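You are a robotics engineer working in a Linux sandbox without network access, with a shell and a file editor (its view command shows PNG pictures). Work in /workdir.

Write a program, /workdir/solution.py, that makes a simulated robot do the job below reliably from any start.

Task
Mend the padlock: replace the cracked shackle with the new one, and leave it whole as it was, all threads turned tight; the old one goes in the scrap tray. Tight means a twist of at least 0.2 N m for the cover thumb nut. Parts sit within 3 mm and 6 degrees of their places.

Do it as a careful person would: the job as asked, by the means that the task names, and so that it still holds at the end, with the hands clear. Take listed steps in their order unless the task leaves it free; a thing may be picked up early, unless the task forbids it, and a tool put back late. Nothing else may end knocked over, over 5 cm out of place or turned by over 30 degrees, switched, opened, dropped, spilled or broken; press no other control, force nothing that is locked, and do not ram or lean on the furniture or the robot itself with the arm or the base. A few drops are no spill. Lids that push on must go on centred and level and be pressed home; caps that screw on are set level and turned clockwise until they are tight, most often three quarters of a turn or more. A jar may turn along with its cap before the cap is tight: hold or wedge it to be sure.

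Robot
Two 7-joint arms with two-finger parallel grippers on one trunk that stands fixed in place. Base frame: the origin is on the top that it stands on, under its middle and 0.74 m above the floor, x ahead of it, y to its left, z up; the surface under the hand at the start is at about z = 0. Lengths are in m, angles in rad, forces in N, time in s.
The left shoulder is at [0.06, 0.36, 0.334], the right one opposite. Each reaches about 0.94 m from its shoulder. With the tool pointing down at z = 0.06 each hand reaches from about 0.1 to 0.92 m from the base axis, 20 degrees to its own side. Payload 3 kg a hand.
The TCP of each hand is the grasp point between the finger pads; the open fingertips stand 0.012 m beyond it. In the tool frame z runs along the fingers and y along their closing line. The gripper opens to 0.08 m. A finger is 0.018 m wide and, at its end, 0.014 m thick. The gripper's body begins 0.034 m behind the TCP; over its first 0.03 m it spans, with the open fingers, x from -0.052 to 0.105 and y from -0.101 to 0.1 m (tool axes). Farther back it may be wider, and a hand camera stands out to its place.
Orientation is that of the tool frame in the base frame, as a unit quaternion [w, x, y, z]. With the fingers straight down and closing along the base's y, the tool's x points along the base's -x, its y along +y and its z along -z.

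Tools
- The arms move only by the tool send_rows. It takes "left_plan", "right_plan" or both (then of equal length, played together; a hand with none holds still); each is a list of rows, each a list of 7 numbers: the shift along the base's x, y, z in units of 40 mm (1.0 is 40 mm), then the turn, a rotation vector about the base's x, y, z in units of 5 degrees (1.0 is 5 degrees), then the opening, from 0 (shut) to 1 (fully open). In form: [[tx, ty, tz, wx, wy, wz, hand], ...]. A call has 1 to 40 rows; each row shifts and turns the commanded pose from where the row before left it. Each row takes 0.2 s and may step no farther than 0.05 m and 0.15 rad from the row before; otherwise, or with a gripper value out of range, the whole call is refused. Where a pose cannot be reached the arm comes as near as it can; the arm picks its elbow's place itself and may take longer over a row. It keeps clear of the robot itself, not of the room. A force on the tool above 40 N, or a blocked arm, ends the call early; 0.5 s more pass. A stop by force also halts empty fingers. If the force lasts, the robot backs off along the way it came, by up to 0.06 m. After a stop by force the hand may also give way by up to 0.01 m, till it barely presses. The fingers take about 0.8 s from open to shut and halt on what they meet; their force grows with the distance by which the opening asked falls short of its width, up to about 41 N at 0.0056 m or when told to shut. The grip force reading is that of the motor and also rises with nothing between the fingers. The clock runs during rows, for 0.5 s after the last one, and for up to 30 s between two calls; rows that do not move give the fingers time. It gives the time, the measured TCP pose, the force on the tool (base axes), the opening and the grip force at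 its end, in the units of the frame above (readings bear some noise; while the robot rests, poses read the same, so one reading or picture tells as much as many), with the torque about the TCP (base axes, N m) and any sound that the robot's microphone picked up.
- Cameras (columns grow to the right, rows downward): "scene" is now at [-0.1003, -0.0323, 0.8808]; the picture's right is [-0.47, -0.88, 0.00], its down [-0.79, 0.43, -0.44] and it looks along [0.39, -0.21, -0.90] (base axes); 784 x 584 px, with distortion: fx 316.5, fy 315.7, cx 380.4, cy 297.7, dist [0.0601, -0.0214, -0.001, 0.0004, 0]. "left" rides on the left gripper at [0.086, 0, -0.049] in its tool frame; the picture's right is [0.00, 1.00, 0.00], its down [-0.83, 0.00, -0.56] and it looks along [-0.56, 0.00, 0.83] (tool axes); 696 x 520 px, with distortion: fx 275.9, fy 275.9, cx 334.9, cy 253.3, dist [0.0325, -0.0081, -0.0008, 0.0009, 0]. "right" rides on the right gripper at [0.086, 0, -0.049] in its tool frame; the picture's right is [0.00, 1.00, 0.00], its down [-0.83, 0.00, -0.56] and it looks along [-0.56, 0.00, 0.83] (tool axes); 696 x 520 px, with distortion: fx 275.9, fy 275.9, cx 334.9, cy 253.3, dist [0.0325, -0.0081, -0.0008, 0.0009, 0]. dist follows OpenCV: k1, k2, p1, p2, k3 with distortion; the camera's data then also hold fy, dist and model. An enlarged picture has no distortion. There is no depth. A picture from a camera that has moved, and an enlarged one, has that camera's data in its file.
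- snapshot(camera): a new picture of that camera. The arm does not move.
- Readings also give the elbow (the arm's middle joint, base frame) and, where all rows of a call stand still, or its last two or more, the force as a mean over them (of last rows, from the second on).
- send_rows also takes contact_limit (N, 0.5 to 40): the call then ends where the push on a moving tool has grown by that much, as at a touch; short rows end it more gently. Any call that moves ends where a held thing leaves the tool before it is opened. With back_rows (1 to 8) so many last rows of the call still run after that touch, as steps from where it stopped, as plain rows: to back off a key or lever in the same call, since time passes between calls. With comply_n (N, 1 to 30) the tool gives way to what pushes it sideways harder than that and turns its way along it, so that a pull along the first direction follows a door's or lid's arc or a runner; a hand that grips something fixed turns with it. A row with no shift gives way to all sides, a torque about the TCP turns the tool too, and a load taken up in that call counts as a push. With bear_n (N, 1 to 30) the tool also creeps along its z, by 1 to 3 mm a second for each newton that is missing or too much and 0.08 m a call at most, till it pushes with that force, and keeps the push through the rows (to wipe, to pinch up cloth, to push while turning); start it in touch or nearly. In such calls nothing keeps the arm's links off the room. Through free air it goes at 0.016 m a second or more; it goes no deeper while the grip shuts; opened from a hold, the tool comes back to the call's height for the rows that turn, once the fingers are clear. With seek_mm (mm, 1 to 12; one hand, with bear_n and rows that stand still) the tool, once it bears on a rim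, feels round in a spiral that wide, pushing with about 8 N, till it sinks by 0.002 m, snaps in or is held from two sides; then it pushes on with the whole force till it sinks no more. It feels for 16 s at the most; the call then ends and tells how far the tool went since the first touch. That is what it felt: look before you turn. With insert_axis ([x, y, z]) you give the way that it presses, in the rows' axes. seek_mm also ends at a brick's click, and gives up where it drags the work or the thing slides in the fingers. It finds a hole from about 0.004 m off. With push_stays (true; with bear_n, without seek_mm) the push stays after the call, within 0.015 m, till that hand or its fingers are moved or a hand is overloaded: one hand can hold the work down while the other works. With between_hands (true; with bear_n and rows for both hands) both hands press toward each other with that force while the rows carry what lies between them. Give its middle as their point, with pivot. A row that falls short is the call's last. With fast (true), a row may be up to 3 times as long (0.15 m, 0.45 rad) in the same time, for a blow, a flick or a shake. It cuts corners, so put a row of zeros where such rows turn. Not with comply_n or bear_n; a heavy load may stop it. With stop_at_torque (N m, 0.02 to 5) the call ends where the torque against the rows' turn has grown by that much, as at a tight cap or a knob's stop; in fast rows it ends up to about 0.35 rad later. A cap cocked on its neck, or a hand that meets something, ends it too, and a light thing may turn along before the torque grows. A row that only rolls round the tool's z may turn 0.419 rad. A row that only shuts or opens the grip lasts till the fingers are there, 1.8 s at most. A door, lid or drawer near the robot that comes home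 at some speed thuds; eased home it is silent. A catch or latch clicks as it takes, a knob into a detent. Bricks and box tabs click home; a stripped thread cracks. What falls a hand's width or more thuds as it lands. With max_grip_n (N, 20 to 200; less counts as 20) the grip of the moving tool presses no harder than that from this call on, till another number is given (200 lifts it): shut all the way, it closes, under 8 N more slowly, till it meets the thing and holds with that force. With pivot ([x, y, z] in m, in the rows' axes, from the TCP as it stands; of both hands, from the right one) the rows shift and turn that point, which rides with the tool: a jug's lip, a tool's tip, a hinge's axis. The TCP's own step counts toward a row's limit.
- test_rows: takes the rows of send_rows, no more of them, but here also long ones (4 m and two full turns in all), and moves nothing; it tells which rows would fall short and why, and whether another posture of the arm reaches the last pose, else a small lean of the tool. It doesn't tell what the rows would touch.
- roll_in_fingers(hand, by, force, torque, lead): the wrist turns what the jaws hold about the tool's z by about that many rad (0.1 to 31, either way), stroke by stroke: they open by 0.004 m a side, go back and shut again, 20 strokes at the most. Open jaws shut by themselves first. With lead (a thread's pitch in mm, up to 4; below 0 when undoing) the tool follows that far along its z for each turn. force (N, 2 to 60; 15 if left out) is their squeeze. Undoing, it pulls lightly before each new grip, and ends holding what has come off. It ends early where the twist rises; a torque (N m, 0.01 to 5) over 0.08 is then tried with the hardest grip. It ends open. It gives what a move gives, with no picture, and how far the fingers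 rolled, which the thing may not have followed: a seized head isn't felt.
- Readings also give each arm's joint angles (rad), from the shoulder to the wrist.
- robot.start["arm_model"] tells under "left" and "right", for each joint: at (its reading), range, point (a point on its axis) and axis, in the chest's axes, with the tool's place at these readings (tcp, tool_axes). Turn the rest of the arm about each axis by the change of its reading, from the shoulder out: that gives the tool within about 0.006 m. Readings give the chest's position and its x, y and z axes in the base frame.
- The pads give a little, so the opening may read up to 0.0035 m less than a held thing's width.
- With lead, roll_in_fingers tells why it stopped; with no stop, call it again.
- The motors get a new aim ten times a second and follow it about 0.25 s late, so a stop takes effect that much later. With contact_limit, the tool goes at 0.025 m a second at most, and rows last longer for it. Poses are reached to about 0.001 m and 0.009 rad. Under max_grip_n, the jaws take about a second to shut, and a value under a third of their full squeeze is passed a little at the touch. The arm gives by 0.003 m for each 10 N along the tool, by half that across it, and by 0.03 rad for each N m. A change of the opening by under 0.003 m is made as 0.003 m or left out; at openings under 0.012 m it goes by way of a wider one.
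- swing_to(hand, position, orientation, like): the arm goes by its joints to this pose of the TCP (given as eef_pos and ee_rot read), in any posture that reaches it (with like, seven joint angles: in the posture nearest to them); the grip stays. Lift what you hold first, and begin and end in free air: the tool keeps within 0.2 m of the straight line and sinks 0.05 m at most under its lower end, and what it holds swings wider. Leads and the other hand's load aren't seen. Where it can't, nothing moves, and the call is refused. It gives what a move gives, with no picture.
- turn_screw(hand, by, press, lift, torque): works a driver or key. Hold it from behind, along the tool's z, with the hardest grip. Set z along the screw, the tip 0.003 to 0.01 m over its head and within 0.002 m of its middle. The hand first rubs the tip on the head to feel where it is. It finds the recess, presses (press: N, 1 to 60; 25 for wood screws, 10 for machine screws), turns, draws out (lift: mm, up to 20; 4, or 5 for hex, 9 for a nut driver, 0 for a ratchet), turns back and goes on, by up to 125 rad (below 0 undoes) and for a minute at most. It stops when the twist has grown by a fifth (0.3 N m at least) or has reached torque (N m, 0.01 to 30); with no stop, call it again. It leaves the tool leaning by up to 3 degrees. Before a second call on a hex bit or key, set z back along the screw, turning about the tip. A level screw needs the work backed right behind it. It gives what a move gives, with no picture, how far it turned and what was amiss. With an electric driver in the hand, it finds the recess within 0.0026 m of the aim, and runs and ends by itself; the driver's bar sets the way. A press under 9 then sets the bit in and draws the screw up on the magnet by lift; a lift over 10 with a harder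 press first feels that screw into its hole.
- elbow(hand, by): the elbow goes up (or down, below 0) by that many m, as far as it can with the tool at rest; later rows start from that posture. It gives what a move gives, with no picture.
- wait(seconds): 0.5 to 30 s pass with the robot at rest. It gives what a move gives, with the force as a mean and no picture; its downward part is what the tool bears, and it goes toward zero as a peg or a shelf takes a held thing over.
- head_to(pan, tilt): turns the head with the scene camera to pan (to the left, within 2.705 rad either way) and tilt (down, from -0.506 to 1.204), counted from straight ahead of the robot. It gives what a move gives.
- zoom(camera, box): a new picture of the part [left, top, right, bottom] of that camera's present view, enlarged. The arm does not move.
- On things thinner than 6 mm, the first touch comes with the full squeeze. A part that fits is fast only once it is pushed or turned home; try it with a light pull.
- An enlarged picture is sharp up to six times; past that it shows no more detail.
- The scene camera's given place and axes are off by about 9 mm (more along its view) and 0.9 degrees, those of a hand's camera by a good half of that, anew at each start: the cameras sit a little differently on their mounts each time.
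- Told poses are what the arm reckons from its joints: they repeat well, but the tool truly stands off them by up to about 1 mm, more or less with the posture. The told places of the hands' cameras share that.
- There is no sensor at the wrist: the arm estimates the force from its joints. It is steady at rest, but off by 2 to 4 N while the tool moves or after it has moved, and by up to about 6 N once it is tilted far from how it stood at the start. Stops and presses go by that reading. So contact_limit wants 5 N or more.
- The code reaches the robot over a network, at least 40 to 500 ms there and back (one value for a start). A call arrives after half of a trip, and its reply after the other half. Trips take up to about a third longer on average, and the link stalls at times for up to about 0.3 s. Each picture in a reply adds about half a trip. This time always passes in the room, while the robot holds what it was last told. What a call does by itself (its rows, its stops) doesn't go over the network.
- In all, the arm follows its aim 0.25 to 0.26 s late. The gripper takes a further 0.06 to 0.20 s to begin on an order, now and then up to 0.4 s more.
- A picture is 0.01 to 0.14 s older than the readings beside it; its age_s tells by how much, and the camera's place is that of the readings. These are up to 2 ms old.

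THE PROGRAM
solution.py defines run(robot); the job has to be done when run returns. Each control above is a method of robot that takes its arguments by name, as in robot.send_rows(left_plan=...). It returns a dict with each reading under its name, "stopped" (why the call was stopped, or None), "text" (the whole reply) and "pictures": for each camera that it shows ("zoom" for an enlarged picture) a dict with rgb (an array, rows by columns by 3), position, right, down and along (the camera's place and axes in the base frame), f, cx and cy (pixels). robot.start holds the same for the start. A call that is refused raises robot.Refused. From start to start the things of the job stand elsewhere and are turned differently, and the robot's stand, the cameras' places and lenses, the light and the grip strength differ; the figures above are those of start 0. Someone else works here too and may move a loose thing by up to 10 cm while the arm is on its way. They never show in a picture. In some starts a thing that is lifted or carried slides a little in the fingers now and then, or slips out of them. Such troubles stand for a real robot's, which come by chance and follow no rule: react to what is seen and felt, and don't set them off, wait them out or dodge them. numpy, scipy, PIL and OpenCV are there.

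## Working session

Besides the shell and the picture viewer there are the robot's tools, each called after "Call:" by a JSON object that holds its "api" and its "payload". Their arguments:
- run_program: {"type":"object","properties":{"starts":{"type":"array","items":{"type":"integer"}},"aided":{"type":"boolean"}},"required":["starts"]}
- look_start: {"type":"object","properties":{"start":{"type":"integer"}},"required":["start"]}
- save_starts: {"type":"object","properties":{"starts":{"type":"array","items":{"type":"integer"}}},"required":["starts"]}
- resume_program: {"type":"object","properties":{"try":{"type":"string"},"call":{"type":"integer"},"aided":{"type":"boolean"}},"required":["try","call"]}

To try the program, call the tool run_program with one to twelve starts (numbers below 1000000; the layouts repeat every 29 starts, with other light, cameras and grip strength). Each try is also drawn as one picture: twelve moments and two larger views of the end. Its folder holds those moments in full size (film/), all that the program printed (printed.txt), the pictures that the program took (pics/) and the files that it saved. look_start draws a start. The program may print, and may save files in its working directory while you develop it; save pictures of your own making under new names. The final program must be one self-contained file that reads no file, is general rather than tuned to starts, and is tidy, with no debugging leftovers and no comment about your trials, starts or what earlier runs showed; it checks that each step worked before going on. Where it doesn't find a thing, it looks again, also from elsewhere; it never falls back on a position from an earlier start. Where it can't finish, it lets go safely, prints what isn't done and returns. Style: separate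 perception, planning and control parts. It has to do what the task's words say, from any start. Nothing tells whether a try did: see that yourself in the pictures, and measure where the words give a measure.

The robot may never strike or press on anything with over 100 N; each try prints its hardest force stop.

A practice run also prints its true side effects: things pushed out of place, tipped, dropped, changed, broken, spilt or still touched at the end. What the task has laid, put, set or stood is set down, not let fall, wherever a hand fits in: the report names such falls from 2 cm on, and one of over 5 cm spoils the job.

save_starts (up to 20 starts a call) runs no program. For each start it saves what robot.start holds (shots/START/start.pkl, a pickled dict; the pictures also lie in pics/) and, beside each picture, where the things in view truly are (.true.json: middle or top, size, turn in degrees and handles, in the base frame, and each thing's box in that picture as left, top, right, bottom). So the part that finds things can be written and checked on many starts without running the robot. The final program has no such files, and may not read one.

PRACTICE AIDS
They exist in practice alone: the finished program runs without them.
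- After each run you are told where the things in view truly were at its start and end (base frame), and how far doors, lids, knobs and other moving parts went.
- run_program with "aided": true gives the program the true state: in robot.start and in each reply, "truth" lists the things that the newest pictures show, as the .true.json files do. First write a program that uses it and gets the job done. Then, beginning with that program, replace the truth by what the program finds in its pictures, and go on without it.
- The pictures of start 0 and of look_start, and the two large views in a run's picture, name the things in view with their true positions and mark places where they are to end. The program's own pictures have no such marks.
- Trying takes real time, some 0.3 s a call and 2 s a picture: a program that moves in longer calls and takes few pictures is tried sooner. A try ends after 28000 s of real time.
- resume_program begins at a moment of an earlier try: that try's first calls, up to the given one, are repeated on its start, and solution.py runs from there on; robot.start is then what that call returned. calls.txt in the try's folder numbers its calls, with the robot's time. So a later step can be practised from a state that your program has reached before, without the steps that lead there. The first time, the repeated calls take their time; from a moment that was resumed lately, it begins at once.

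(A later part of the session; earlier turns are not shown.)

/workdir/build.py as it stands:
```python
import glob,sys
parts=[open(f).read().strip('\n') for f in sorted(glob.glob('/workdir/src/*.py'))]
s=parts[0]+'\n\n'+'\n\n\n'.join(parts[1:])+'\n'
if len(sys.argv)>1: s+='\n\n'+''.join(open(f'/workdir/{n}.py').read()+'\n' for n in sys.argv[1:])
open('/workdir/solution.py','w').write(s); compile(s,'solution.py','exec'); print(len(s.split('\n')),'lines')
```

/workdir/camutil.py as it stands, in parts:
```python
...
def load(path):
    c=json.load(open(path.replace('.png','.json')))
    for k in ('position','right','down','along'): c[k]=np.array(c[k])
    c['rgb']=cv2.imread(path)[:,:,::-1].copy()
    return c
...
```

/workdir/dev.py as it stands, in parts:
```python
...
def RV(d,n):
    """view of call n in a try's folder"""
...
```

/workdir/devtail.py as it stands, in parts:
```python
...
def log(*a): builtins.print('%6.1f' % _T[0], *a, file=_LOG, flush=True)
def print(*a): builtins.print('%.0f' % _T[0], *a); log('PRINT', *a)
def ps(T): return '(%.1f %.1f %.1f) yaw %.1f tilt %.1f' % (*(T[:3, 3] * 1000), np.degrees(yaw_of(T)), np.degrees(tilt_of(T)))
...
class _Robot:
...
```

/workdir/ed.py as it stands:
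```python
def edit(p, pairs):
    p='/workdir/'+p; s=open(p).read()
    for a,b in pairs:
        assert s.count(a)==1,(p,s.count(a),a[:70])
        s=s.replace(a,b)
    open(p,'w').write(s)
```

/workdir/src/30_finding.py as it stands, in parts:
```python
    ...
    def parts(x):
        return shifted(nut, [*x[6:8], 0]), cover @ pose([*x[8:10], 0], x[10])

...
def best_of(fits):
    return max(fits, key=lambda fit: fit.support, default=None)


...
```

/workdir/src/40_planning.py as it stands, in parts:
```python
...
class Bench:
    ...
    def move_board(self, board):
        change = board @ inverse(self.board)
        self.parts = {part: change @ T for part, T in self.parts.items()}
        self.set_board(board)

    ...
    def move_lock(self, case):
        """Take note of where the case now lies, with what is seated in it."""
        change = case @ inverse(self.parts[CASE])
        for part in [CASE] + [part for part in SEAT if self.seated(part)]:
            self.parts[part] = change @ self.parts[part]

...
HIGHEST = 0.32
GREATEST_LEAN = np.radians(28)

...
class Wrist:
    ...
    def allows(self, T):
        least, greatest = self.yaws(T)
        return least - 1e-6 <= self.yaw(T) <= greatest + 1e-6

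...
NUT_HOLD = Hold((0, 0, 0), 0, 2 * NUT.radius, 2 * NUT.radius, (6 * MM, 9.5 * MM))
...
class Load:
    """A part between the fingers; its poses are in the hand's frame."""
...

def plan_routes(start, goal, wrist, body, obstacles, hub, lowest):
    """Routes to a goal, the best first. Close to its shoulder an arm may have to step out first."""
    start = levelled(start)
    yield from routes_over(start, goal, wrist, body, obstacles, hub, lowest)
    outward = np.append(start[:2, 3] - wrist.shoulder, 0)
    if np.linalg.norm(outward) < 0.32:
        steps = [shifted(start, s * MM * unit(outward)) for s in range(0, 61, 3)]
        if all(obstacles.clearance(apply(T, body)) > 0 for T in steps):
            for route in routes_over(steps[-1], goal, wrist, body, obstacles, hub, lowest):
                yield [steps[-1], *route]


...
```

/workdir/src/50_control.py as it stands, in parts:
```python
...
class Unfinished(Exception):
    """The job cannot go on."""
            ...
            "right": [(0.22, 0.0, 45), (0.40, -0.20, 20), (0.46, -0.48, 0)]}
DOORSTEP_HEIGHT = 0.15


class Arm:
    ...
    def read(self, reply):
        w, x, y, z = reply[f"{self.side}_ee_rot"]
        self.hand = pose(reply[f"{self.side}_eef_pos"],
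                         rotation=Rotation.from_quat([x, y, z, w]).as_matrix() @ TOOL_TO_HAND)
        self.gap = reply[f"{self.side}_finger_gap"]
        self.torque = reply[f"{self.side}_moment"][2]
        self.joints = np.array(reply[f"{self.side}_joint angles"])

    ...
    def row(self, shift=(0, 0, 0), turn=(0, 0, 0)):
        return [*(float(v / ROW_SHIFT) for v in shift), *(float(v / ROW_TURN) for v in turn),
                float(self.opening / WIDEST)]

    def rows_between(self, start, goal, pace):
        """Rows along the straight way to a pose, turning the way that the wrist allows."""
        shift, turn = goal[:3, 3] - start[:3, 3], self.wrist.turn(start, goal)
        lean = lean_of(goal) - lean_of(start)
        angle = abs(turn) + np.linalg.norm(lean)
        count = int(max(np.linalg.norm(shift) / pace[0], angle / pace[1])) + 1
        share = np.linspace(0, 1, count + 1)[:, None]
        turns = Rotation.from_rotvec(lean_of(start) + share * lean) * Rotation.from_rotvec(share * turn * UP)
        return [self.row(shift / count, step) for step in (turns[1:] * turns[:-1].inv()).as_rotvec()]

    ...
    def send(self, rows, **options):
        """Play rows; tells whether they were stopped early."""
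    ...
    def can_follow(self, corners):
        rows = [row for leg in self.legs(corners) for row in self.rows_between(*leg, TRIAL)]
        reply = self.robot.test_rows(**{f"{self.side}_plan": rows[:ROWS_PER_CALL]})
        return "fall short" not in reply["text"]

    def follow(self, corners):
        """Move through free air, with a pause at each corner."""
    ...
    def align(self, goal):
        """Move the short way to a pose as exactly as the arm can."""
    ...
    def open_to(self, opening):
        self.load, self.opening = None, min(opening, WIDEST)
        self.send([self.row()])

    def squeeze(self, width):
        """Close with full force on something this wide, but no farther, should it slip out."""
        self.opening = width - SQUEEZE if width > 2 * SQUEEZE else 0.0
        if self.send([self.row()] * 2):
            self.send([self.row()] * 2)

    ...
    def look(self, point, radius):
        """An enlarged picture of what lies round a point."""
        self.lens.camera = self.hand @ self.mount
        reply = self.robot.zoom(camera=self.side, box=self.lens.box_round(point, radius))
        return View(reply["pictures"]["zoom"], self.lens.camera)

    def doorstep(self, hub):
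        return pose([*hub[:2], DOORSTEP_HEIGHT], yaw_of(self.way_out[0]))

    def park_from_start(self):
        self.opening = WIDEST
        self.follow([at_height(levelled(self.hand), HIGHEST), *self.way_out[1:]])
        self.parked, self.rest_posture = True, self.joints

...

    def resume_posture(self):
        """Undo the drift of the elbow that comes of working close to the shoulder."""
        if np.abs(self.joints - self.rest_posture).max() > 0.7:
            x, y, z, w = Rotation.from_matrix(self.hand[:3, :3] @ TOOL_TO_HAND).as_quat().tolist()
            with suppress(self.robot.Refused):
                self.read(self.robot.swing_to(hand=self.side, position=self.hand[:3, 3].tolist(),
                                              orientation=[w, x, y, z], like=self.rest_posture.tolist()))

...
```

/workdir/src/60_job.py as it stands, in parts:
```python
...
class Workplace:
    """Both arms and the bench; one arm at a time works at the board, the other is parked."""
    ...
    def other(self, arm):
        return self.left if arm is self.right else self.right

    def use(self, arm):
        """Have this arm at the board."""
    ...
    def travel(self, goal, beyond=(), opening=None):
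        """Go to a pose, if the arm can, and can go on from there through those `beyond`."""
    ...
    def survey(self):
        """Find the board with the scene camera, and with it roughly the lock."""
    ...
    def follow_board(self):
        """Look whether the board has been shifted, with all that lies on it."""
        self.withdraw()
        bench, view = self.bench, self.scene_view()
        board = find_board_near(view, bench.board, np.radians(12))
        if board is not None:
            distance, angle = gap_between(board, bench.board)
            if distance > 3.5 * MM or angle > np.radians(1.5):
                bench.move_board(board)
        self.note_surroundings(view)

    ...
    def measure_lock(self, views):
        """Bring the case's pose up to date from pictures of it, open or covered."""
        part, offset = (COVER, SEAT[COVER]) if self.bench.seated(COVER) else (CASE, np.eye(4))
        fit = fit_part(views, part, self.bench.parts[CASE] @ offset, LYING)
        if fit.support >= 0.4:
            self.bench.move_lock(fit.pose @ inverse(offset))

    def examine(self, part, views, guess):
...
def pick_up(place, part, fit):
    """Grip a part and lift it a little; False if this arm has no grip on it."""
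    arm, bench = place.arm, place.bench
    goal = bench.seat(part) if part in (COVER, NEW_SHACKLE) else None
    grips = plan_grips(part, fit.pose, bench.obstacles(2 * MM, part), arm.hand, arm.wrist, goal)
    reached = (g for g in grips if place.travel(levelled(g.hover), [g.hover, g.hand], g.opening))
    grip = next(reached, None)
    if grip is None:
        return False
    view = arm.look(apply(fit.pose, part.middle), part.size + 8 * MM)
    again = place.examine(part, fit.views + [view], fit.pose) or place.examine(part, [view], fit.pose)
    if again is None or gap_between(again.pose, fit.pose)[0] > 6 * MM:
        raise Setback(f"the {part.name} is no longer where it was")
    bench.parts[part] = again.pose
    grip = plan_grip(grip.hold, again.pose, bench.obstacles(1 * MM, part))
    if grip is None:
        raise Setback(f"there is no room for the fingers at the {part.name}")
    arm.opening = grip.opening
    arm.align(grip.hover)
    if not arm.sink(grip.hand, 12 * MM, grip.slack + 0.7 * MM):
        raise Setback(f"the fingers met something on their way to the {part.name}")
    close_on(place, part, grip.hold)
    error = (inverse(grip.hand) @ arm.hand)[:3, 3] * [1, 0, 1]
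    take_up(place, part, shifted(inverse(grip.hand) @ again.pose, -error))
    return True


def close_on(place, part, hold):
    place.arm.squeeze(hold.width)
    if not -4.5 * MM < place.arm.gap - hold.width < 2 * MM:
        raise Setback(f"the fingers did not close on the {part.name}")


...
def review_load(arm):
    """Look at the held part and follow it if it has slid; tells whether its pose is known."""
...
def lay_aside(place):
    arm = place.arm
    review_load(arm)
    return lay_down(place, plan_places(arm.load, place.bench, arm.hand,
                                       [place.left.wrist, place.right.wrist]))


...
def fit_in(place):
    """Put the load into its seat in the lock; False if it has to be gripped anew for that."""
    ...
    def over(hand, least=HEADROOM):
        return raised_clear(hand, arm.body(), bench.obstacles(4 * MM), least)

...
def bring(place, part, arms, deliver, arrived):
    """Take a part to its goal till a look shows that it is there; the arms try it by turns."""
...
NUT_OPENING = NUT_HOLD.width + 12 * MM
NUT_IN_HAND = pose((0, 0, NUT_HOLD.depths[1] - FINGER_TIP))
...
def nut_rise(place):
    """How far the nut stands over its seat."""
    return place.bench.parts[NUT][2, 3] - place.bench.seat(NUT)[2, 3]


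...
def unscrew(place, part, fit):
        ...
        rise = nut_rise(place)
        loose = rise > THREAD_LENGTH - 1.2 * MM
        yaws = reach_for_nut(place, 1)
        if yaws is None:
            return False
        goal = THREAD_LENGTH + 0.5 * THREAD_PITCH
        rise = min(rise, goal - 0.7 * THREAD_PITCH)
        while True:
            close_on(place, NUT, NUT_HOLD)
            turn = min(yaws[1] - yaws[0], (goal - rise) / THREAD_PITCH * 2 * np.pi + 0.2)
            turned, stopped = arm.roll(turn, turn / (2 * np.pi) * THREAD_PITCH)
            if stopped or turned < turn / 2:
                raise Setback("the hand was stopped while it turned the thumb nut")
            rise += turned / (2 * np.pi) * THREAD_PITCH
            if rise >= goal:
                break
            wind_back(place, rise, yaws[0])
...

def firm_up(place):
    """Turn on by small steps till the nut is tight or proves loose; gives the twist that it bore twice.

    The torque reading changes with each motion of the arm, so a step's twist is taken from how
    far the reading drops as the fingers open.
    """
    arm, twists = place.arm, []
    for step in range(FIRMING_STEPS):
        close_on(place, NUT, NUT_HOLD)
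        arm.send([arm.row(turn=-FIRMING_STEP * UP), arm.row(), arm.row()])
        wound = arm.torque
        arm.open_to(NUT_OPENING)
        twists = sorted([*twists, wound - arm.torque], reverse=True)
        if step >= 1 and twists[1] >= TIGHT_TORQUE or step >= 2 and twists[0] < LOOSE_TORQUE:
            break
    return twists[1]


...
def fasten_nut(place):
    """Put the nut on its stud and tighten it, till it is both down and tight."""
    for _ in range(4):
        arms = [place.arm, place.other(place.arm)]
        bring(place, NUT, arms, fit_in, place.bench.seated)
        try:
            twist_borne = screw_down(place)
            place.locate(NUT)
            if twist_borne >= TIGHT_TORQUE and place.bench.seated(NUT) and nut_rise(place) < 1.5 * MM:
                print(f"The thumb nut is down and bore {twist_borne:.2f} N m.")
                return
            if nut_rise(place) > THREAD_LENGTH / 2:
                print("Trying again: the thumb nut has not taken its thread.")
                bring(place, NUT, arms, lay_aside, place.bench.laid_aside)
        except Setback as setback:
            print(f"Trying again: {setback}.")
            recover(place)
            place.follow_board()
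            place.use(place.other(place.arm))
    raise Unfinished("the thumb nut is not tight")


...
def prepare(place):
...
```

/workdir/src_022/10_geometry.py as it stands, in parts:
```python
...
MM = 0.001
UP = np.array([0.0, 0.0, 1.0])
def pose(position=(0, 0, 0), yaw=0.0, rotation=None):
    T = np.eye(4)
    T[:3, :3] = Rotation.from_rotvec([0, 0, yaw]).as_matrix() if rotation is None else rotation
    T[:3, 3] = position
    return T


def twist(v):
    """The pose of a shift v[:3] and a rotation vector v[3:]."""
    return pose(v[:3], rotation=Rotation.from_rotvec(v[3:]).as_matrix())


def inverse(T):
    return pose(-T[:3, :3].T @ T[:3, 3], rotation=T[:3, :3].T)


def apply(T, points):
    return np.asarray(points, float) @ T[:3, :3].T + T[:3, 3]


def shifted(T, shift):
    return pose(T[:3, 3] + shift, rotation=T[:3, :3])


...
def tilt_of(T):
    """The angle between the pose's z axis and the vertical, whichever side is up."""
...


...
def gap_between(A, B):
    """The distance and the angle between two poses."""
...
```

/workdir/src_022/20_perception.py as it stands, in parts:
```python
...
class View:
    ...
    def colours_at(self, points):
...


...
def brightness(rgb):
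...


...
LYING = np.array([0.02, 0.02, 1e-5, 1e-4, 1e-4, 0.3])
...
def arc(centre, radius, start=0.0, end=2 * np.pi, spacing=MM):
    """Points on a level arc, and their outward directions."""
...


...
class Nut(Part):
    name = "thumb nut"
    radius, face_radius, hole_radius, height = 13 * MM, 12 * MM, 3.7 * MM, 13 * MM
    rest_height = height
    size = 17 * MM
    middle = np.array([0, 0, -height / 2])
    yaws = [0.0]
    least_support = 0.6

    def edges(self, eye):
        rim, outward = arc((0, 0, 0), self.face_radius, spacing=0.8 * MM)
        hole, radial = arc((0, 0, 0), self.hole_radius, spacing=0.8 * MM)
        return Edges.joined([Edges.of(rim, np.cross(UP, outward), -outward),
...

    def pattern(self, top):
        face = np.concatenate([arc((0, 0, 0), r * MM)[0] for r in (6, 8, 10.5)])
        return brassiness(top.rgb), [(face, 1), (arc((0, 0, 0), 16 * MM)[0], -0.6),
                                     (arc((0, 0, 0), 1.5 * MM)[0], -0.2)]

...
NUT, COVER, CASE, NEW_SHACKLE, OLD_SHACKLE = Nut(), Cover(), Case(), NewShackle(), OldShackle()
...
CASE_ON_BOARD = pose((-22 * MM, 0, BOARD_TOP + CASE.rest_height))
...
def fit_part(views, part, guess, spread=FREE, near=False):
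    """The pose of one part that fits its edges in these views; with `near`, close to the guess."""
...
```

```bash
cd /workdir; cat > /tmp/e2.py <<'E'
import sys; sys.path.insert(0,'/workdir')
from ed import edit
edit('src/20_perception.py',[
('''    radius, face_radius, hole_radius, height = 13 * MM, 12 * MM, 3.7 * MM, 13 * MM
''','''    radius, face_radius, hole_radius, height = 13 * MM, 12 * MM, 3.7 * MM, 13 * MM
    hub_height = 3 * MM   # of the collar on its underside
'''),
('''    def pattern(self, top):
        face = np.concatenate(''','''    def upside_down(self, view, T):
        """Whether a slanted view shows the dark bore on top of the collar, not in the face at T."""
        spot = arc((0, 0, 0), 1 * MM, spacing=0.5 * MM)[0]
        in_face, on_collar = (brightness(view.colours_at(apply(T, spot + z * UP))).mean()
                              for z in (0, self.hub_height))
        return on_collar < in_face - 0.2

    def pattern(self, top):
        face = np.concatenate('''),
])
edit('src/20_perception.py',[('hub_height = 3 * MM   # of the collar on its underside','collar = 3 * MM       # the height of the collar on its underside'),('self.hub_height','self.collar')])
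edit('src/40_planning.py',[
('''        """Take note of where the case now lies, with what is seated in it."""
''','''        """Take note of where the case now lies, with what is seated in it; far off, the board too."""
        if gap_between(case, self.board @ CASE_ON_BOARD)[0] > 3 * MM:
            self.move_board(shifted(self.board, (case - self.board @ CASE_ON_BOARD)[:3, 3] * [1, 1, 0]))
'''),
('''def plan_routes(''','''def plan_meetings():
    """Poses in which the two hands lie level and face each other, their fingers crosswise."""
    for yaws in np.radians([(0, 90), (-90, 0), (-45, 135), (-135, 45), (45, 45), (-45, -45)]):
        yield {side: twist([*MEETING, sense * np.pi / 2, 0, 0]) @ pose(yaw=yaw)
               for side, sense, yaw in zip(("left", "right"), (-1, 1), yaws)}


def plan_routes('''),
('''GREATEST_LEAN = ''','''MEETING = (0.40, 0.0, 0.40)    # one hand passes a part to the other here
GREATEST_LEAN = '''),
])
edit('src/50_control.py',[
('''        """Rows along the straight way to a pose, turning the way that the wrist allows."""
        shift, turn = goal[:3, 3] - start[:3, 3], self.wrist.turn(start, goal)
''','''        """Rows along the straight way to a pose; an upright hand turns the way that its wrist allows."""
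        shift = goal[:3, 3] - start[:3, 3]
        if max(tilt_of(start), tilt_of(goal)) > np.pi / 4:
            turn = Rotation.from_matrix(goal[:3, :3] @ start[:3, :3].T).as_rotvec()
            count = int(max(np.linalg.norm(shift) / pace[0], np.linalg.norm(turn) / pace[1])) + 1
            return [self.row(shift / count, turn / count)] * count
        turn = self.wrist.turn(start, goal)
'''),
('''    def resume_posture(self):
''','''    def back_away(self):
        """Open the hand and take it from a meeting with the other one out of the way."""
        self.open_to(self.gap + 12 * MM)
        self.follow([self.hand @ STAND_OFF, *self.way_out[1:]])
        self.parked = True
        self.resume_posture()

    def resume_posture(self):
'''),
('''DOORSTEP_HEIGHT = 0.15
''','''DOORSTEP_HEIGHT = 0.15
STAND_OFF = pose((0, 0, 0.08))    # of a hand from where it meets the other
'''),
])
edit('src/60_job.py',[
('''            if distance > 3.5 * MM or''','''            if distance > 4.5 * MM or'''),
('''        fit = fit_part(views, part, self.bench.parts[CASE] @ offset, LYING)
        if fit.support >= 0.4:
            self.bench.move_lock(fit.pose @ inverse(offset))
''','''        expected = self.bench.parts[CASE] @ offset
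        fit = fit_part(views, part, expected, LYING)
        if fit.support < 0.4:
            fit = best_of([fit_part(views, part, shifted(expected, shift), LYING)
                           for shift in arc((0, 0, 0), 6 * MM, spacing=6 * MM)[0]])
        if fit.support >= 0.4:
            self.bench.move_lock(fit.pose @ inverse(offset))
'''),
('''def close_on(place, part, hold):
    place.arm.squeeze(hold.width)
    if not -4.5 * MM < place.arm.gap - hold.width < 2 * MM:
''','''def close_on(arm, part, hold):
    arm.squeeze(hold.width)
    if not -4.5 * MM < arm.gap - hold.width < 2 * MM:
'''),
('close_on(place, part, grip.hold)','close_on(arm, part, grip.hold)'),
('''def firm_up(place):''','''def turn_over(place):
    """Turn the held nut over by passing it to the other hand, which then carries it on."""
    giver, taker = place.arm, place.other(place.arm)
    face = giver.load.seen[:3, 3] - (NUT.height - NUT.collar) * UP

    def taking(hand, facing):
        return pose(apply(hand, face), rotation=facing[:3, :3]) @ inverse(NUT_IN_HAND)

    def possible(meeting):
        give = meeting[giver.side]
        take = taking(give, meeting[taker.side])
        return (giver.can_follow([giver.way_out[0], give, give @ STAND_OFF, giver.way_out[1]])
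                and taker.can_follow([taker.way_out[1], take @ STAND_OFF, take, taker.way_out[0]]))

    meeting = place.travel(giver.doorstep(place.hub)) and next(filter(possible, plan_meetings()), None)
    if not meeting:
        raise Unfinished("the thumb nut lies upside down and the hands cannot turn it over")
    try:
        giver.follow([giver.way_out[0], meeting[giver.side]])
        take = taking(giver.hand, meeting[taker.side])
        taker.opening, taker.parked = NUT_OPENING, False
        taker.follow([taker.way_out[1], take @ STAND_OFF])
        taker.align(take @ pose((0, 0, 20 * MM)))
        taker.align(take)
        close_on(taker, NUT, NUT_HOLD)
        taker.load, place.arm = Load(NUT, NUT_IN_HAND, taker.gap + MM), taker
    finally:
        if not taker.parked:
            place.other(place.arm).back_away()
        place.arm.follow([place.arm.way_out[0], place.arm.doorstep(place.hub)])


def put_nut_on(place):
    """Set the held nut on its stud, the right way up."""
    arm = place.arm
    if review_load(arm):
        nut = arm.hand @ arm.load.seen
        if NUT.upside_down(arm.look(apply(nut, NUT.middle), NUT.size), nut):
            print("The thumb nut is upside down; turning it over.")
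            turn_over(place)
    return fit_in(place)


def firm_up(place):'''),
('bring(place, NUT, arms, fit_in, place.bench.seated)','bring(place, NUT, arms, put_nut_on, place.bench.seated)'),
])
import re
s=open('/workdir/src/60_job.py').read().replace('close_on(place, NUT','close_on(arm, NUT'); open('/workdir/src/60_job.py','w').write(s)
E
python3 /tmp/e2.py; grep -n "close_on" src/60_job.py
cat > /tmp/t21.py <<'E'
import sys,time; sys.path.insert(0,'/workdir')
from dev import *
import glob,os,re
rows=[]
for d in sorted(glob.glob('runs/02[012]_start*/')):
    L=open(d+'log.txt').read().split('\n'); last=None; nut=False; out=[]
    for l in L:
        m=re.search(r'# (\d+) zoom',l)
        if m: last=int(m.group(1)); nut=False
        if 'fit_leaning thumb nut' in l: nut=True
        m=re.search(r'IN HAND True seen \((\S+) (\S+) (\S+)\)',l)
        if m and nut:
            try: v=RV(d[5:-1],last)
            except Exception as e: out.append('err'); continue
            T=v.hand@pose(np.array(m.groups(),float)*MM)
            spot = arc((0, 0, 0), 1 * MM, spacing=0.5 * MM)[0]
            a,b=(brightness(v.colours_at(apply(T, spot + z * UP))).mean() for z in (0,3*MM))
            out.append('%.2f'%(b-a))
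    print(d[5:-1],*out)
E
python3 /tmp/t21.py
```

```text
260:    close_on(arm, part, grip.hold)
266:def close_on(arm, part, hold):
507:            close_on(arm, NUT, NUT_HOLD)
552:        close_on(taker, NUT, NUT_HOLD)
579:        close_on(arm, NUT, NUT_HOLD)
598:        close_on(arm, NUT, NUT_HOLD)
020_start0 1.30 1.24 1.11 0.91 0.87 1.73
020_start10 1.15 1.11 0.99 1.03 1.03 1.32
020_start15 1.22 1.19 1.02 1.05 0.97 1.49
020_start16 1.17 1.10 1.13 1.40 1.30 1.56 1.40 1.31 1.20 1.29 1.20 1.50
020_start19 1.20 1.13 1.08 1.16 1.07 1.50
020_start21 1.20 1.19 1.06
020_start24 1.10 1.14 0.93 0.94 0.93 1.48
020_start27 1.12 1.08 0.81 1.04 1.02 1.51
020_start28 1.25 1.19 1.08 1.29 1.22 1.46
020_start3 1.29 1.25 1.14 0.96 0.89 1.71
020_start4 1.26 1.20 1.00 1.00 0.92 1.51
020_start6 1.13 1.10 1.03
021_start21
022_start1 1.20 1.15 0.95 1.22 1.13 1.48
022_start11 1.24 1.20 1.16 1.09 1.10 1.34
022_start12 1.20 1.18 1.06
022_start17 1.18 1.16 0.97 1.16 1.04 1.35
022_start21 1.21 1.19 -1.06 -0.99 -1.39
022_start22 1.28 1.24 1.01 1.09 1.04 1.46
022_start23 1.22 1.18 0.99 1.17 1.07 1.52 1.57 1.45 1.45
022_start25 1.22 1.21 1.05
022_start6 1.15 1.10 1.04 0.99 0.94 1.13 1.02 1.28
022_start7 1.25 1.27 1.01 1.38 1.27 1.42
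022_start8 1.10 1.08 0.93 1.25 1.15 1.50
022_start9 1.31 1.18 1.09 1.13 1.11 1.59
```

```bash
cd /workdir; cat > exptail.py <<'E'
def run(robot):
    R=_Robot(robot); place=Workplace(R); L,Rt=place.left,place.right
    try:
        L.park_from_start(); Rt.park_from_start(); place.survey()
        global close_on
        def close_on(arm, part, hold):
            arm.opening=0.026; arm.send([arm.row()]*2)
            builtins.print('met', L.joints.round(2), Rt.joints.round(2), ps(L.hand), ps(Rt.hand))
            R.head_to(pan=0.0, tilt=0.6); R.snapshot(camera='left'); R.snapshot(camera='right'); R.head_to(pan=0.0,tilt=1.2)
        place.use(L); L.opening=0.026; L.send([L.row()]); L.load=Load(NUT,NUT_IN_HAND,0.026,NUT_IN_HAND)
        for k in range(2):
            turn_over(place); builtins.print('done',k,place.arm.side,ps(place.arm.hand),place.arm.joints.round(2))
            place.arm.load.seen=NUT_IN_HAND
    except Exception:
        log(_tb.format_exc()); builtins.print(_tb.format_exc()[-900:])
E
python3 build.py devtail exptail
```

```text
2313 lines
```

Call:
{"api": "run_program", "payload": {"starts": [13], "aided": true}}

```text
start 13: the program ran to its end; ended at 19 s after 21 calls; force stops 0; side effects: none; picture: runs/023_start13/film.png
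truly, at the start (base frame, m): new shackle middle [0.257, 0.2, 0.016], turned 99.0 degrees; padlock cover middle [0.158, -0.03, 0.031], turned -90.0 degrees; cover thumb nut middle [0.147, -0.03, 0.042], turned -90.0 degrees; cracked shackle middle [0.183, -0.03, 0.021], turned -90.0 degrees; mend scrap top [0.178, -0.202, 0.015], turned -90.0 degrees; padlock leaflet middle [0.439, -0.089, 0.133], turned -92.0 degrees; scrap tray middle [0.178, -0.202, 0.023], turned -90.0 degrees
truly, at the end (base frame, m): padlock cover middle [0.158, -0.03, 0.031], turned -90.0 degrees; cover thumb nut middle [0.147, -0.03, 0.042], turned -90.0 degrees; mend scrap top [0.178, -0.202, 0.015], turned -90.0 degrees; padlock repair board middle [0.18, -0.03, 0.01], turned -90.0 degrees; scrap tray middle [0.178, -0.202, 0.023], turned -90.0 degrees; padlock leaflet middle [0.439, -0.089, 0.133], turned -92.0 degrees
Traceback (most recent call last):
  File "solution.py", line 2308, in run
    turn_over(place); builtins.print('done',k,place.arm.side,ps(place.arm.hand),place.arm.joints.round(2))
    ~~~~~~~~~^^^^^^^
  File "solution.py", line 2084, in turn_over
    raise Unfinished("the thumb nut lies upside down and the hands cannot turn it over")
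<run_path>.Unfinished: the thumb nut lies upside down and the hands cannot turn it over
```

```bash
cd /workdir; cat runs/023_start13/log.txt | cut -c1-220 | head -30; python3 - <<'E'
import pickle,numpy as np
s=pickle.load(open('shots/13/start.pkl','rb'))
m=s['arm_model']['left']
for k,v in m.items(): print(k,np.round(v,3).tolist())
E
```

```text
   4.6    . 1 l 20  (249.1 780.3 319.8) yaw 60.1 tilt 0.2 F [0.7, -1.3, 0.1] Mz 0.04 gap 0.0801 0.1 q7 5  
   8.3    . 2 r 16  (459.8 -480.9 320.0) yaw -0.3 tilt 0.3 F [0.9, 1.0, -0.5] Mz 0.13 gap 0.0801 0.1 q7 -12  
   9.5    # 3 head_to {'pan': 0.0, 'tilt': 1.2}
   9.5       TRUTH new shackle [0.257, 0.2, 0.016] 99.0 0
   9.5       TRUTH padlock cover [0.158, -0.03, 0.031] -90.0 0
   9.5       TRUTH cover thumb nut [0.147, -0.03, 0.042] -90.0 0
   9.5       TRUTH cracked shackle [0.183, -0.03, 0.021] -90.0 0
   9.5    # 4 snapshot {'camera': 'scene'}
   9.5 fit_leaning scrap tray 1 views (165.8 -213.1 35.0) yaw -1.0 tilt 0.0 sup 0.69
   9.5 recognise scrap tray -> (165.8 -213.1 35.0) yaw -1.1 tilt 0.0 sup 0.69 flat 
   9.5 note_tray True (167.0 -213.0 35.0) yaw -0.0 tilt 0.0
   9.5    # 5 snapshot {'camera': 'scene'}
   9.5 fit_leaning scrap tray 1 views (165.8 -213.0 35.0) yaw -0.9 tilt 0.0 sup 0.70
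   9.5 recognise scrap tray -> (165.8 -213.1 35.0) yaw -1.0 tilt 0.0 sup 0.70 flat 
   9.5 note_tray True (167.0 -213.0 35.0) yaw -0.0 tilt 0.0
  16.2    . 6 l 27  (185.1 -11.2 150.5) yaw -45.2 tilt 0.1 F [0.2, 0.0, 0.9] Mz 0.02 gap 0.0801 0.1 q7 19  
  17.6    . 7 l 1  (185.0 -11.1 150.4) yaw -45.2 tilt 0.1 F [0.1, 0.0, 0.9] Mz 0.01 gap 0.026 0.1 q7 19  
  18.6    . 9 l 2  (183.9 -10.9 149.0) yaw -45.2 tilt 0.1 F [1.1, -0.4, 1.2] Mz 0.02 gap 0.026 0.0 q7 20  
  18.6    ? 11 right hand would fall short: row 10, 11 (row 10: the arm would meet the other arm; short by 0.057 m and 0.506 rad; no clear posture reaches the last p
  18.6    ? 13 right hand would fall short: row 10 (row 10: the arm would meet the other arm; short by 0.052 m and 0.454 rad; no clear posture reaches the last pose 
  18.6    ? 15 right hand would fall short: row 10, 11, 12 (row 10: the arm would meet the other arm; short by 0.03 m and 0.314 rad; no clear posture reaches the las
  18.6    ? 17 right hand would fall short: row 9, 10 (row 9: the arm would meet the other arm; short by 0.024 m and 0.192 rad; no clear posture reaches the last pos
  18.6    ? 19 right hand would fall short: row 9, 10 (row 9: the arm would meet the other arm; short by 0.024 m and 0.192 rad; no clear posture reaches the last pos
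  18.6    ? 21 right hand would fall short: row 12 (row 12: the arm would meet the other arm; short by 0.047 m and 0.489 rad; no clear posture reaches the last pose 
  18.6 Traceback (most recent call last):
  File "solution.py", line 2308, in run
    turn_over(place); builtins.print('done',k,place.arm.side,ps(place.arm.hand),place.arm.joints.round(2))
    ~~~~~~~~~^^^^^^^
  File "solution.py", line 2084, in turn_over
    raise Unfinished("the thumb nut lies upside down and the hands cannot turn it over")
at [0.299, -0.145, 0.098, 2.3, 0.017, 0.986, 0.387]
range [[-2.862, 2.862], [-1.728, 1.728], [-2.862, 2.862], [0.105, 3.037], [-2.862, 2.862], [-0.576, 3.124], [-3.648, 2.077]]
point [[0.06, 0.36, 0.0], [0.06, 0.36, 0.0], [0.016, 0.374, 0.313], [0.092, 0.342, 0.325], [0.43, 0.203, 0.182], [0.43, 0.203, 0.182], [0.511, 0.169, 0.074]]
axis [[0.0, 0.0, -1.0], [0.295, 0.956, 0.0], [0.138, -0.043, -0.99], [0.386, 0.922, 0.014], [-0.772, 0.315, 0.552], [0.377, 0.926, 0.0], [-0.0, 0.0, 1.0]]Traceback (most recent call last):
  File "<stdin>", line 4, in <module>
    return _wrapfunc(a, 'round', decimals=decimals, out=out)
    return _wrapit(obj, method, *args, **kwds)
    result = getattr(arr, method)(*args, **kwds)
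numpy._core._exceptions._UFuncOutputCastingError: Cannot cast ufunc 'multiply' output from dtype('float64') to dtype('bool') with casting rule 'same_kind'
```

```bash
cd /workdir; python3 - <<'E'
from ed import edit
edit('src/60_job.py',[('take @ STAND_OFF, take, taker.way_out[0]]))','take @ STAND_OFF, take]))')])
E
python3 build.py devtail exptail
```

```text
2313 lines
```

Call:
{"api": "run_program", "payload": {"starts": [13], "aided": true}}

```text
start 13: the program ran to its end; ended at 84 s after 44 calls; force stops 0; side effects: none; picture: runs/024_start13/film.png
truly, at the start (base frame, m): new shackle middle [0.257, 0.2, 0.016], turned 99.0 degrees; padlock cover middle [0.158, -0.03, 0.031], turned -90.0 degrees; cover thumb nut middle [0.147, -0.03, 0.042], turned -90.0 degrees; cracked shackle middle [0.183, -0.03, 0.021], turned -90.0 degrees; mend scrap top [0.178, -0.202, 0.015], turned -90.0 degrees; padlock leaflet middle [0.439, -0.089, 0.133], turned -92.0 degrees; scrap tray middle [0.178, -0.202, 0.023], turned -90.0 degrees
truly, at the end (base frame, m): padlock cover middle [0.158, -0.03, 0.031], turned -90.0 degrees; cover thumb nut middle [0.147, -0.03, 0.042], turned -90.0 degrees; mend scrap top [0.178, -0.202, 0.015], turned -90.0 degrees; padlock case middle [0.158, -0.03, 0.028], turned -90.0 degrees; padlock repair board middle [0.18, -0.03, 0.01], turned -90.0 degrees; scrap tray middle [0.178, -0.202, 0.023], turned -90.0 degrees; padlock leaflet middle [0.439, -0.089, 0.133], turned -92.0 degrees
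met [ 0.87 -0.34 -0.34  2.62  1.88  1.1  -0.83] [ 2.01 -1.46 -1.23  2.74  0.75 -0.06 -1.97] (400.6 0.0 400.4) yaw 0.2 tilt 89.8 (400.2 -15.2 400.7) yaw -0.1 tilt 90.0
done 0 right (184.0 -10.8 149.3) yaw 45.1 tilt 0.3 [ 0.59 -0.2   0.7   2.82  0.27  0.49  0.25]
met [ 0.88 -0.38 -0.39  2.65  1.84  1.1  -0.83] [ 2.08 -1.44 -1.21  2.66  1.06 -0.08 -2.25] (400.3 15.7 399.3) yaw 0.2 tilt 89.8 (400.4 0.5 398.9) yaw -135.0 tilt 89.9
done 1 left (183.7 -10.6 149.8) yaw -44.7 tilt 0.1 [ 0.65 -0.13  0.63  2.75  0.16  0.5   0.36]
```

```bash
cd /workdir; grep -v "TRUTH\|tray" runs/024_start13/log.txt | cut -c1-240 | head -60
```

```text
   4.6    . 1 l 20  (248.9 780.1 319.5) yaw 60.3 tilt 0.0 F [0.8, -1.3, 0.1] Mz 0.03 gap 0.0801 0.1 q7 5  
   8.3    . 2 r 16  (459.9 -480.7 319.9) yaw -0.1 tilt 0.1 F [1.1, 0.8, -0.6] Mz 0.14 gap 0.0801 0.1 q7 -12  
   9.5    # 3 head_to {'pan': 0.0, 'tilt': 1.2}
   9.5    # 4 snapshot {'camera': 'scene'}
   9.5    # 5 snapshot {'camera': 'scene'}
  16.2    . 6 l 27  (184.9 -11.1 150.9) yaw -45.2 tilt 0.2 F [-0.7, 0.3, 1.1] Mz 0.0 gap 0.0801 0.1 q7 19  
  17.6    . 7 l 1  (184.9 -11.1 150.8) yaw -45.2 tilt 0.1 F [-0.7, 0.4, 1.1] Mz -0.01 gap 0.026 0.1 q7 19  
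  18.6    . 9 l 2  (183.8 -11.3 149.5) yaw -45.2 tilt 0.1 F [0.4, -0.5, 0.4] Mz 0.03 gap 0.026 0.1 q7 20  
  24.7    . 12 l 27  (400.6 0.0 400.4) yaw 0.2 tilt 89.8 F [-0.7, -2.2, -2.7] Mz -0.09 gap 0.026 0.0 q7 -48  
  30.0    . 13 r 24  (399.7 -94.5 400.6) yaw 0.0 tilt 90.0 F [0.0, -1.4, -1.7] Mz 0.07 gap 0.0381 0.0 q7 -109  
  31.4    . 14 r 4  (400.7 -34.8 400.2) yaw 0.0 tilt 90.0 F [0.9, -1.1, -1.2] Mz 0.18 gap 0.0381 0.1 q7 -113  
  32.3    . 15 r 2  (400.4 -14.8 400.1) yaw 0.0 tilt 90.0 F [1.1, -2.1, -1.2] Mz 0.15 gap 0.0381 0.1 q7 -113  
  33.1    . 16 r 1  (401.1 -15.6 401.1) yaw 0.0 tilt 90.0 F [0.9, 0.2, -0.8] Mz 0.16 gap 0.0381 0.0 q7 -113  
  33.8    . 17 r 1  (400.2 -14.8 400.8) yaw 0.0 tilt 90.0 F [1.6, -0.3, -1.2] Mz 0.25 gap 0.0381 0.0 q7 -113  
  35.0    . 18 r 2  (400.2 -15.2 400.7) yaw -0.1 tilt 90.0 F [1.1, -0.9, -1.7] Mz 0.25 gap 0.0263 0.1 q7 -113  
  36.4    # 19 head_to {'pan': 0.0, 'tilt': 0.6}
  36.4    # 20 snapshot {'camera': 'left'}
  36.4    # 21 snapshot {'camera': 'right'}
  38.0    # 22 head_to {'pan': 0.0, 'tilt': 1.2}
  39.0    . 23 l 1  (400.2 -0.2 400.4) yaw 0.2 tilt 89.8 F [-0.4, -1.5, -3.4] Mz -0.03 gap 0.0381 0.0 q7 -47  
  44.7    . 24 l 25  (249.5 780.1 319.7) yaw 59.7 tilt 0.3 F [0.2, -1.4, 0.0] Mz 0.1 gap 0.0381 0.0 q7 3  
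  44.7 resume_posture [-0.49 -0.31 -0.63  2.37 -0.21  1.02  0.06] [-0.44 -0.32 -0.67  2.37 -0.23  1.03  0.08]
  50.6    . 25 r 27  (184.0 -10.8 149.3) yaw 45.1 tilt 0.3 F [1.5, 0.4, 0.1] Mz 0.2 gap 0.0263 0.0 q7 14  
  51.7    . 27 r 2  (184.1 -11.6 149.6) yaw 45.2 tilt 0.1 F [1.1, -0.2, 0.7] Mz 0.11 gap 0.0263 0.1 q7 14  
  57.7    . 30 r 27  (400.4 0.5 398.9) yaw -135.0 tilt 89.9 F [0.5, -1.7, -0.5] Mz 0.21 gap 0.0263 0.1 q7 -129  
  62.7    . 31 l 22  (400.1 95.4 399.8) yaw -0.2 tilt 89.8 F [0.0, -1.3, -2.0] Mz 0.16 gap 0.0381 0.1 q7 -43  
  64.0    . 32 l 4  (400.4 35.1 397.8) yaw 0.1 tilt 89.7 F [0.2, -1.5, -2.3] Mz 0.19 gap 0.0381 0.1 q7 -47  
  64.8    . 33 l 1  (400.4 35.4 399.6) yaw 0.2 tilt 89.8 F [0.4, -2.1, -1.7] Mz 0.11 gap 0.0381 0.0 q7 -47  
  65.5    . 34 l 1  (400.5 35.4 399.5) yaw 0.1 tilt 89.8 F [0.4, -2.1, -1.7] Mz 0.12 gap 0.0381 0.2 q7 -47  
  66.5    . 35 l 2  (400.1 15.8 398.1) yaw -0.3 tilt 89.7 F [0.7, -1.6, -2.0] Mz 0.03 gap 0.0381 0.0 q7 -47  
  67.2    . 36 l 1  (400.3 15.7 399.1) yaw 0.2 tilt 89.8 F [0.4, -2.3, -2.5] Mz 0.06 gap 0.0381 0.1 q7 -48  
  68.4    . 37 l 2  (400.3 15.7 399.3) yaw 0.2 tilt 89.8 F [0.6, -2.1, -2.5] Mz 0.03 gap 0.026 0.1 q7 -48  
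  69.8    # 38 head_to {'pan': 0.0, 'tilt': 0.6}
  69.8    # 39 snapshot {'camera': 'left'}
  69.8    # 40 snapshot {'camera': 'right'}
  71.5    # 41 head_to {'pan': 0.0, 'tilt': 1.2}
  72.4    . 42 r 1  (400.4 0.5 399.1) yaw -135.0 tilt 89.9 F [0.8, -0.6, -1.6] Mz 0.26 gap 0.0381 0.1 q7 -129  
  78.4    . 43 r 27  (459.9 -479.4 320.0) yaw -0.2 tilt 0.4 F [0.5, 0.2, -0.7] Mz 0.12 gap 0.0381 0.0 q7 -13  
  78.4 resume_posture [-0.11 -0.38 -0.17  2.5  -0.07  1.03 -0.23] [-0.05 -0.39 -0.23  2.5  -0.1   1.03 -0.21]
  84.3    . 44 l 27  (183.7 -10.6 149.8) yaw -44.7 tilt 0.1 F [-0.7, -0.3, 0.0] Mz 0.02 gap 0.026 0.0 q7 21  
```

```bash
cd /workdir; cat > exptail.py <<'E'
def run(robot):
    R=_Robot(robot); place=Workplace(R); L,Rt=place.left,place.right
    try:
        prepare(place)
        def flip_aside(place):
            review_load(place.arm); turn_over(place); return lay_aside(place)
        bring(place, NUT, [L,Rt], flip_aside, place.bench.laid_aside)
        print('aside')
        bring(place, NUT, [place.arm,place.other(place.arm)], put_nut_on, place.bench.seated)
        print('seated', nut_rise(place))
    except Exception:
        log(_tb.format_exc()); builtins.print(_tb.format_exc()[-900:])
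E
python3 build.py devtail exptail
```

```text
2310 lines
```

Call:
{"api": "run_program", "payload": {"starts": [13,14,18], "aided": true}}

```text
start 13: the program ran to its end; ended at 325 s after 222 calls; force stops 0; side effects: none; picture: runs/025_start13/film.png
truly, at the start (base frame, m): new shackle middle [0.257, 0.2, 0.016], turned 99.0 degrees; padlock cover middle [0.158, -0.03, 0.031], turned -90.0 degrees; cover thumb nut middle [0.147, -0.03, 0.042], turned -90.0 degrees; cracked shackle middle [0.183, -0.03, 0.021], turned -90.0 degrees; mend scrap top [0.178, -0.202, 0.015], turned -90.0 degrees; padlock leaflet middle [0.439, -0.089, 0.133], turned -92.0 degrees; scrap tray middle [0.178, -0.202, 0.023], turned -90.0 degrees
truly, at the end (base frame, m): padlock cover middle [0.158, -0.03, 0.031], turned -90.0 degrees; cover thumb nut middle [0.147, -0.03, 0.047], turned 138.0 degrees; cracked shackle middle [0.183, -0.03, 0.021], turned -90.0 degrees; mend scrap top [0.178, -0.202, 0.015], turned -90.0 degrees; padlock case middle [0.158, -0.03, 0.028], turned -89.0 degrees; padlock repair board middle [0.18, -0.03, 0.01], turned -90.0 degrees; scrap tray middle [0.178, -0.202, 0.023], turned -90.0 degrees; padlock leaflet middle [0.439, -0.089, 0.133], turned -92.0 degrees
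250 aside
264 The thumb nut is upside down; turning it over.
325 seated 0.006178975311976705

start 14: the program ran to its end; ended at 503 s after 339 calls; force stops 0; side effects: none; picture: runs/025_start14/film.png
truly, at the start (base frame, m): new shackle middle [0.107, 0.145, 0.016], turned 142.0 degrees; padlock cover middle [0.158, -0.03, 0.031], turned -90.0 degrees; cover thumb nut middle [0.147, -0.03, 0.042], turned -90.0 degrees; cracked shackle middle [0.183, -0.03, 0.021], turned -90.0 degrees; mend scrap top [0.178, -0.202, 0.015], turned -90.0 degrees; padlock leaflet middle [0.43, -0.011, 0.133], turned -97.0 degrees; scrap tray middle [0.178, -0.202, 0.023], turned -90.0 degrees
truly, at the end (base frame, m): new shackle middle [0.107, 0.145, 0.016], turned 142.0 degrees; padlock cover middle [0.159, -0.029, 0.031], turned -90.0 degrees; cover thumb nut middle [0.148, -0.03, 0.048], turned 1.0 degrees; cracked shackle middle [0.183, -0.03, 0.021], turned -90.0 degrees; mend scrap top [0.178, -0.202, 0.015], turned -90.0 degrees; padlock case middle [0.159, -0.03, 0.028], turned -90.0 degrees; padlock repair board middle [0.18, -0.03, 0.01], turned -90.0 degrees; scrap tray middle [0.178, -0.202, 0.023], turned -90.0 degrees; padlock leaflet middle [0.43, -0.011, 0.133], turned -97.0 degrees
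254 Trying again: there is no place for the thumb nut.
380 aside
395 The thumb nut is upside down; turning it over.
428 Trying again: the thumb nut slipped out of the fingers.
503 seated 0.006267064087633854

start 18: the program ran to its end; ended at 394 s after 257 calls; force stops 0; side effects: none; picture: runs/025_start18/film.png
truly, at the start (base frame, m): new shackle middle [0.101, 0.121, 0.016], turned -61.0 degrees; padlock cover middle [0.158, -0.03, 0.031], turned -90.0 degrees; cover thumb nut middle [0.147, -0.03, 0.042], turned -90.0 degrees; cracked shackle middle [0.183, -0.03, 0.021], turned -90.0 degrees; mend scrap top [0.178, -0.202, 0.015], turned -90.0 degrees; padlock leaflet middle [0.452, 0.013, 0.133], turned -103.0 degrees; scrap tray middle [0.178, -0.202, 0.023], turned -90.0 degrees
truly, at the end (base frame, m): new shackle middle [0.101, 0.121, 0.016], turned -61.0 degrees; padlock cover middle [0.157, -0.03, 0.031], turned -90.0 degrees; cover thumb nut middle [0.146, -0.03, 0.048], turned -21.0 degrees; cracked shackle middle [0.182, -0.03, 0.021], turned -90.0 degrees; mend scrap top [0.178, -0.202, 0.015], turned -90.0 degrees; padlock case middle [0.157, -0.03, 0.028], turned -90.0 degrees; padlock repair board middle [0.18, -0.03, 0.01], turned -90.0 degrees; scrap tray middle [0.178, -0.202, 0.023], turned -90.0 degrees; padlock leaflet middle [0.452, 0.013, 0.133], turned -103.0 degrees
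276 aside
290 The thumb nut is upside down; turning it over.
324 Trying again: the thumb nut slipped out of the fingers.
394 seated 0.0062984875258280115
```

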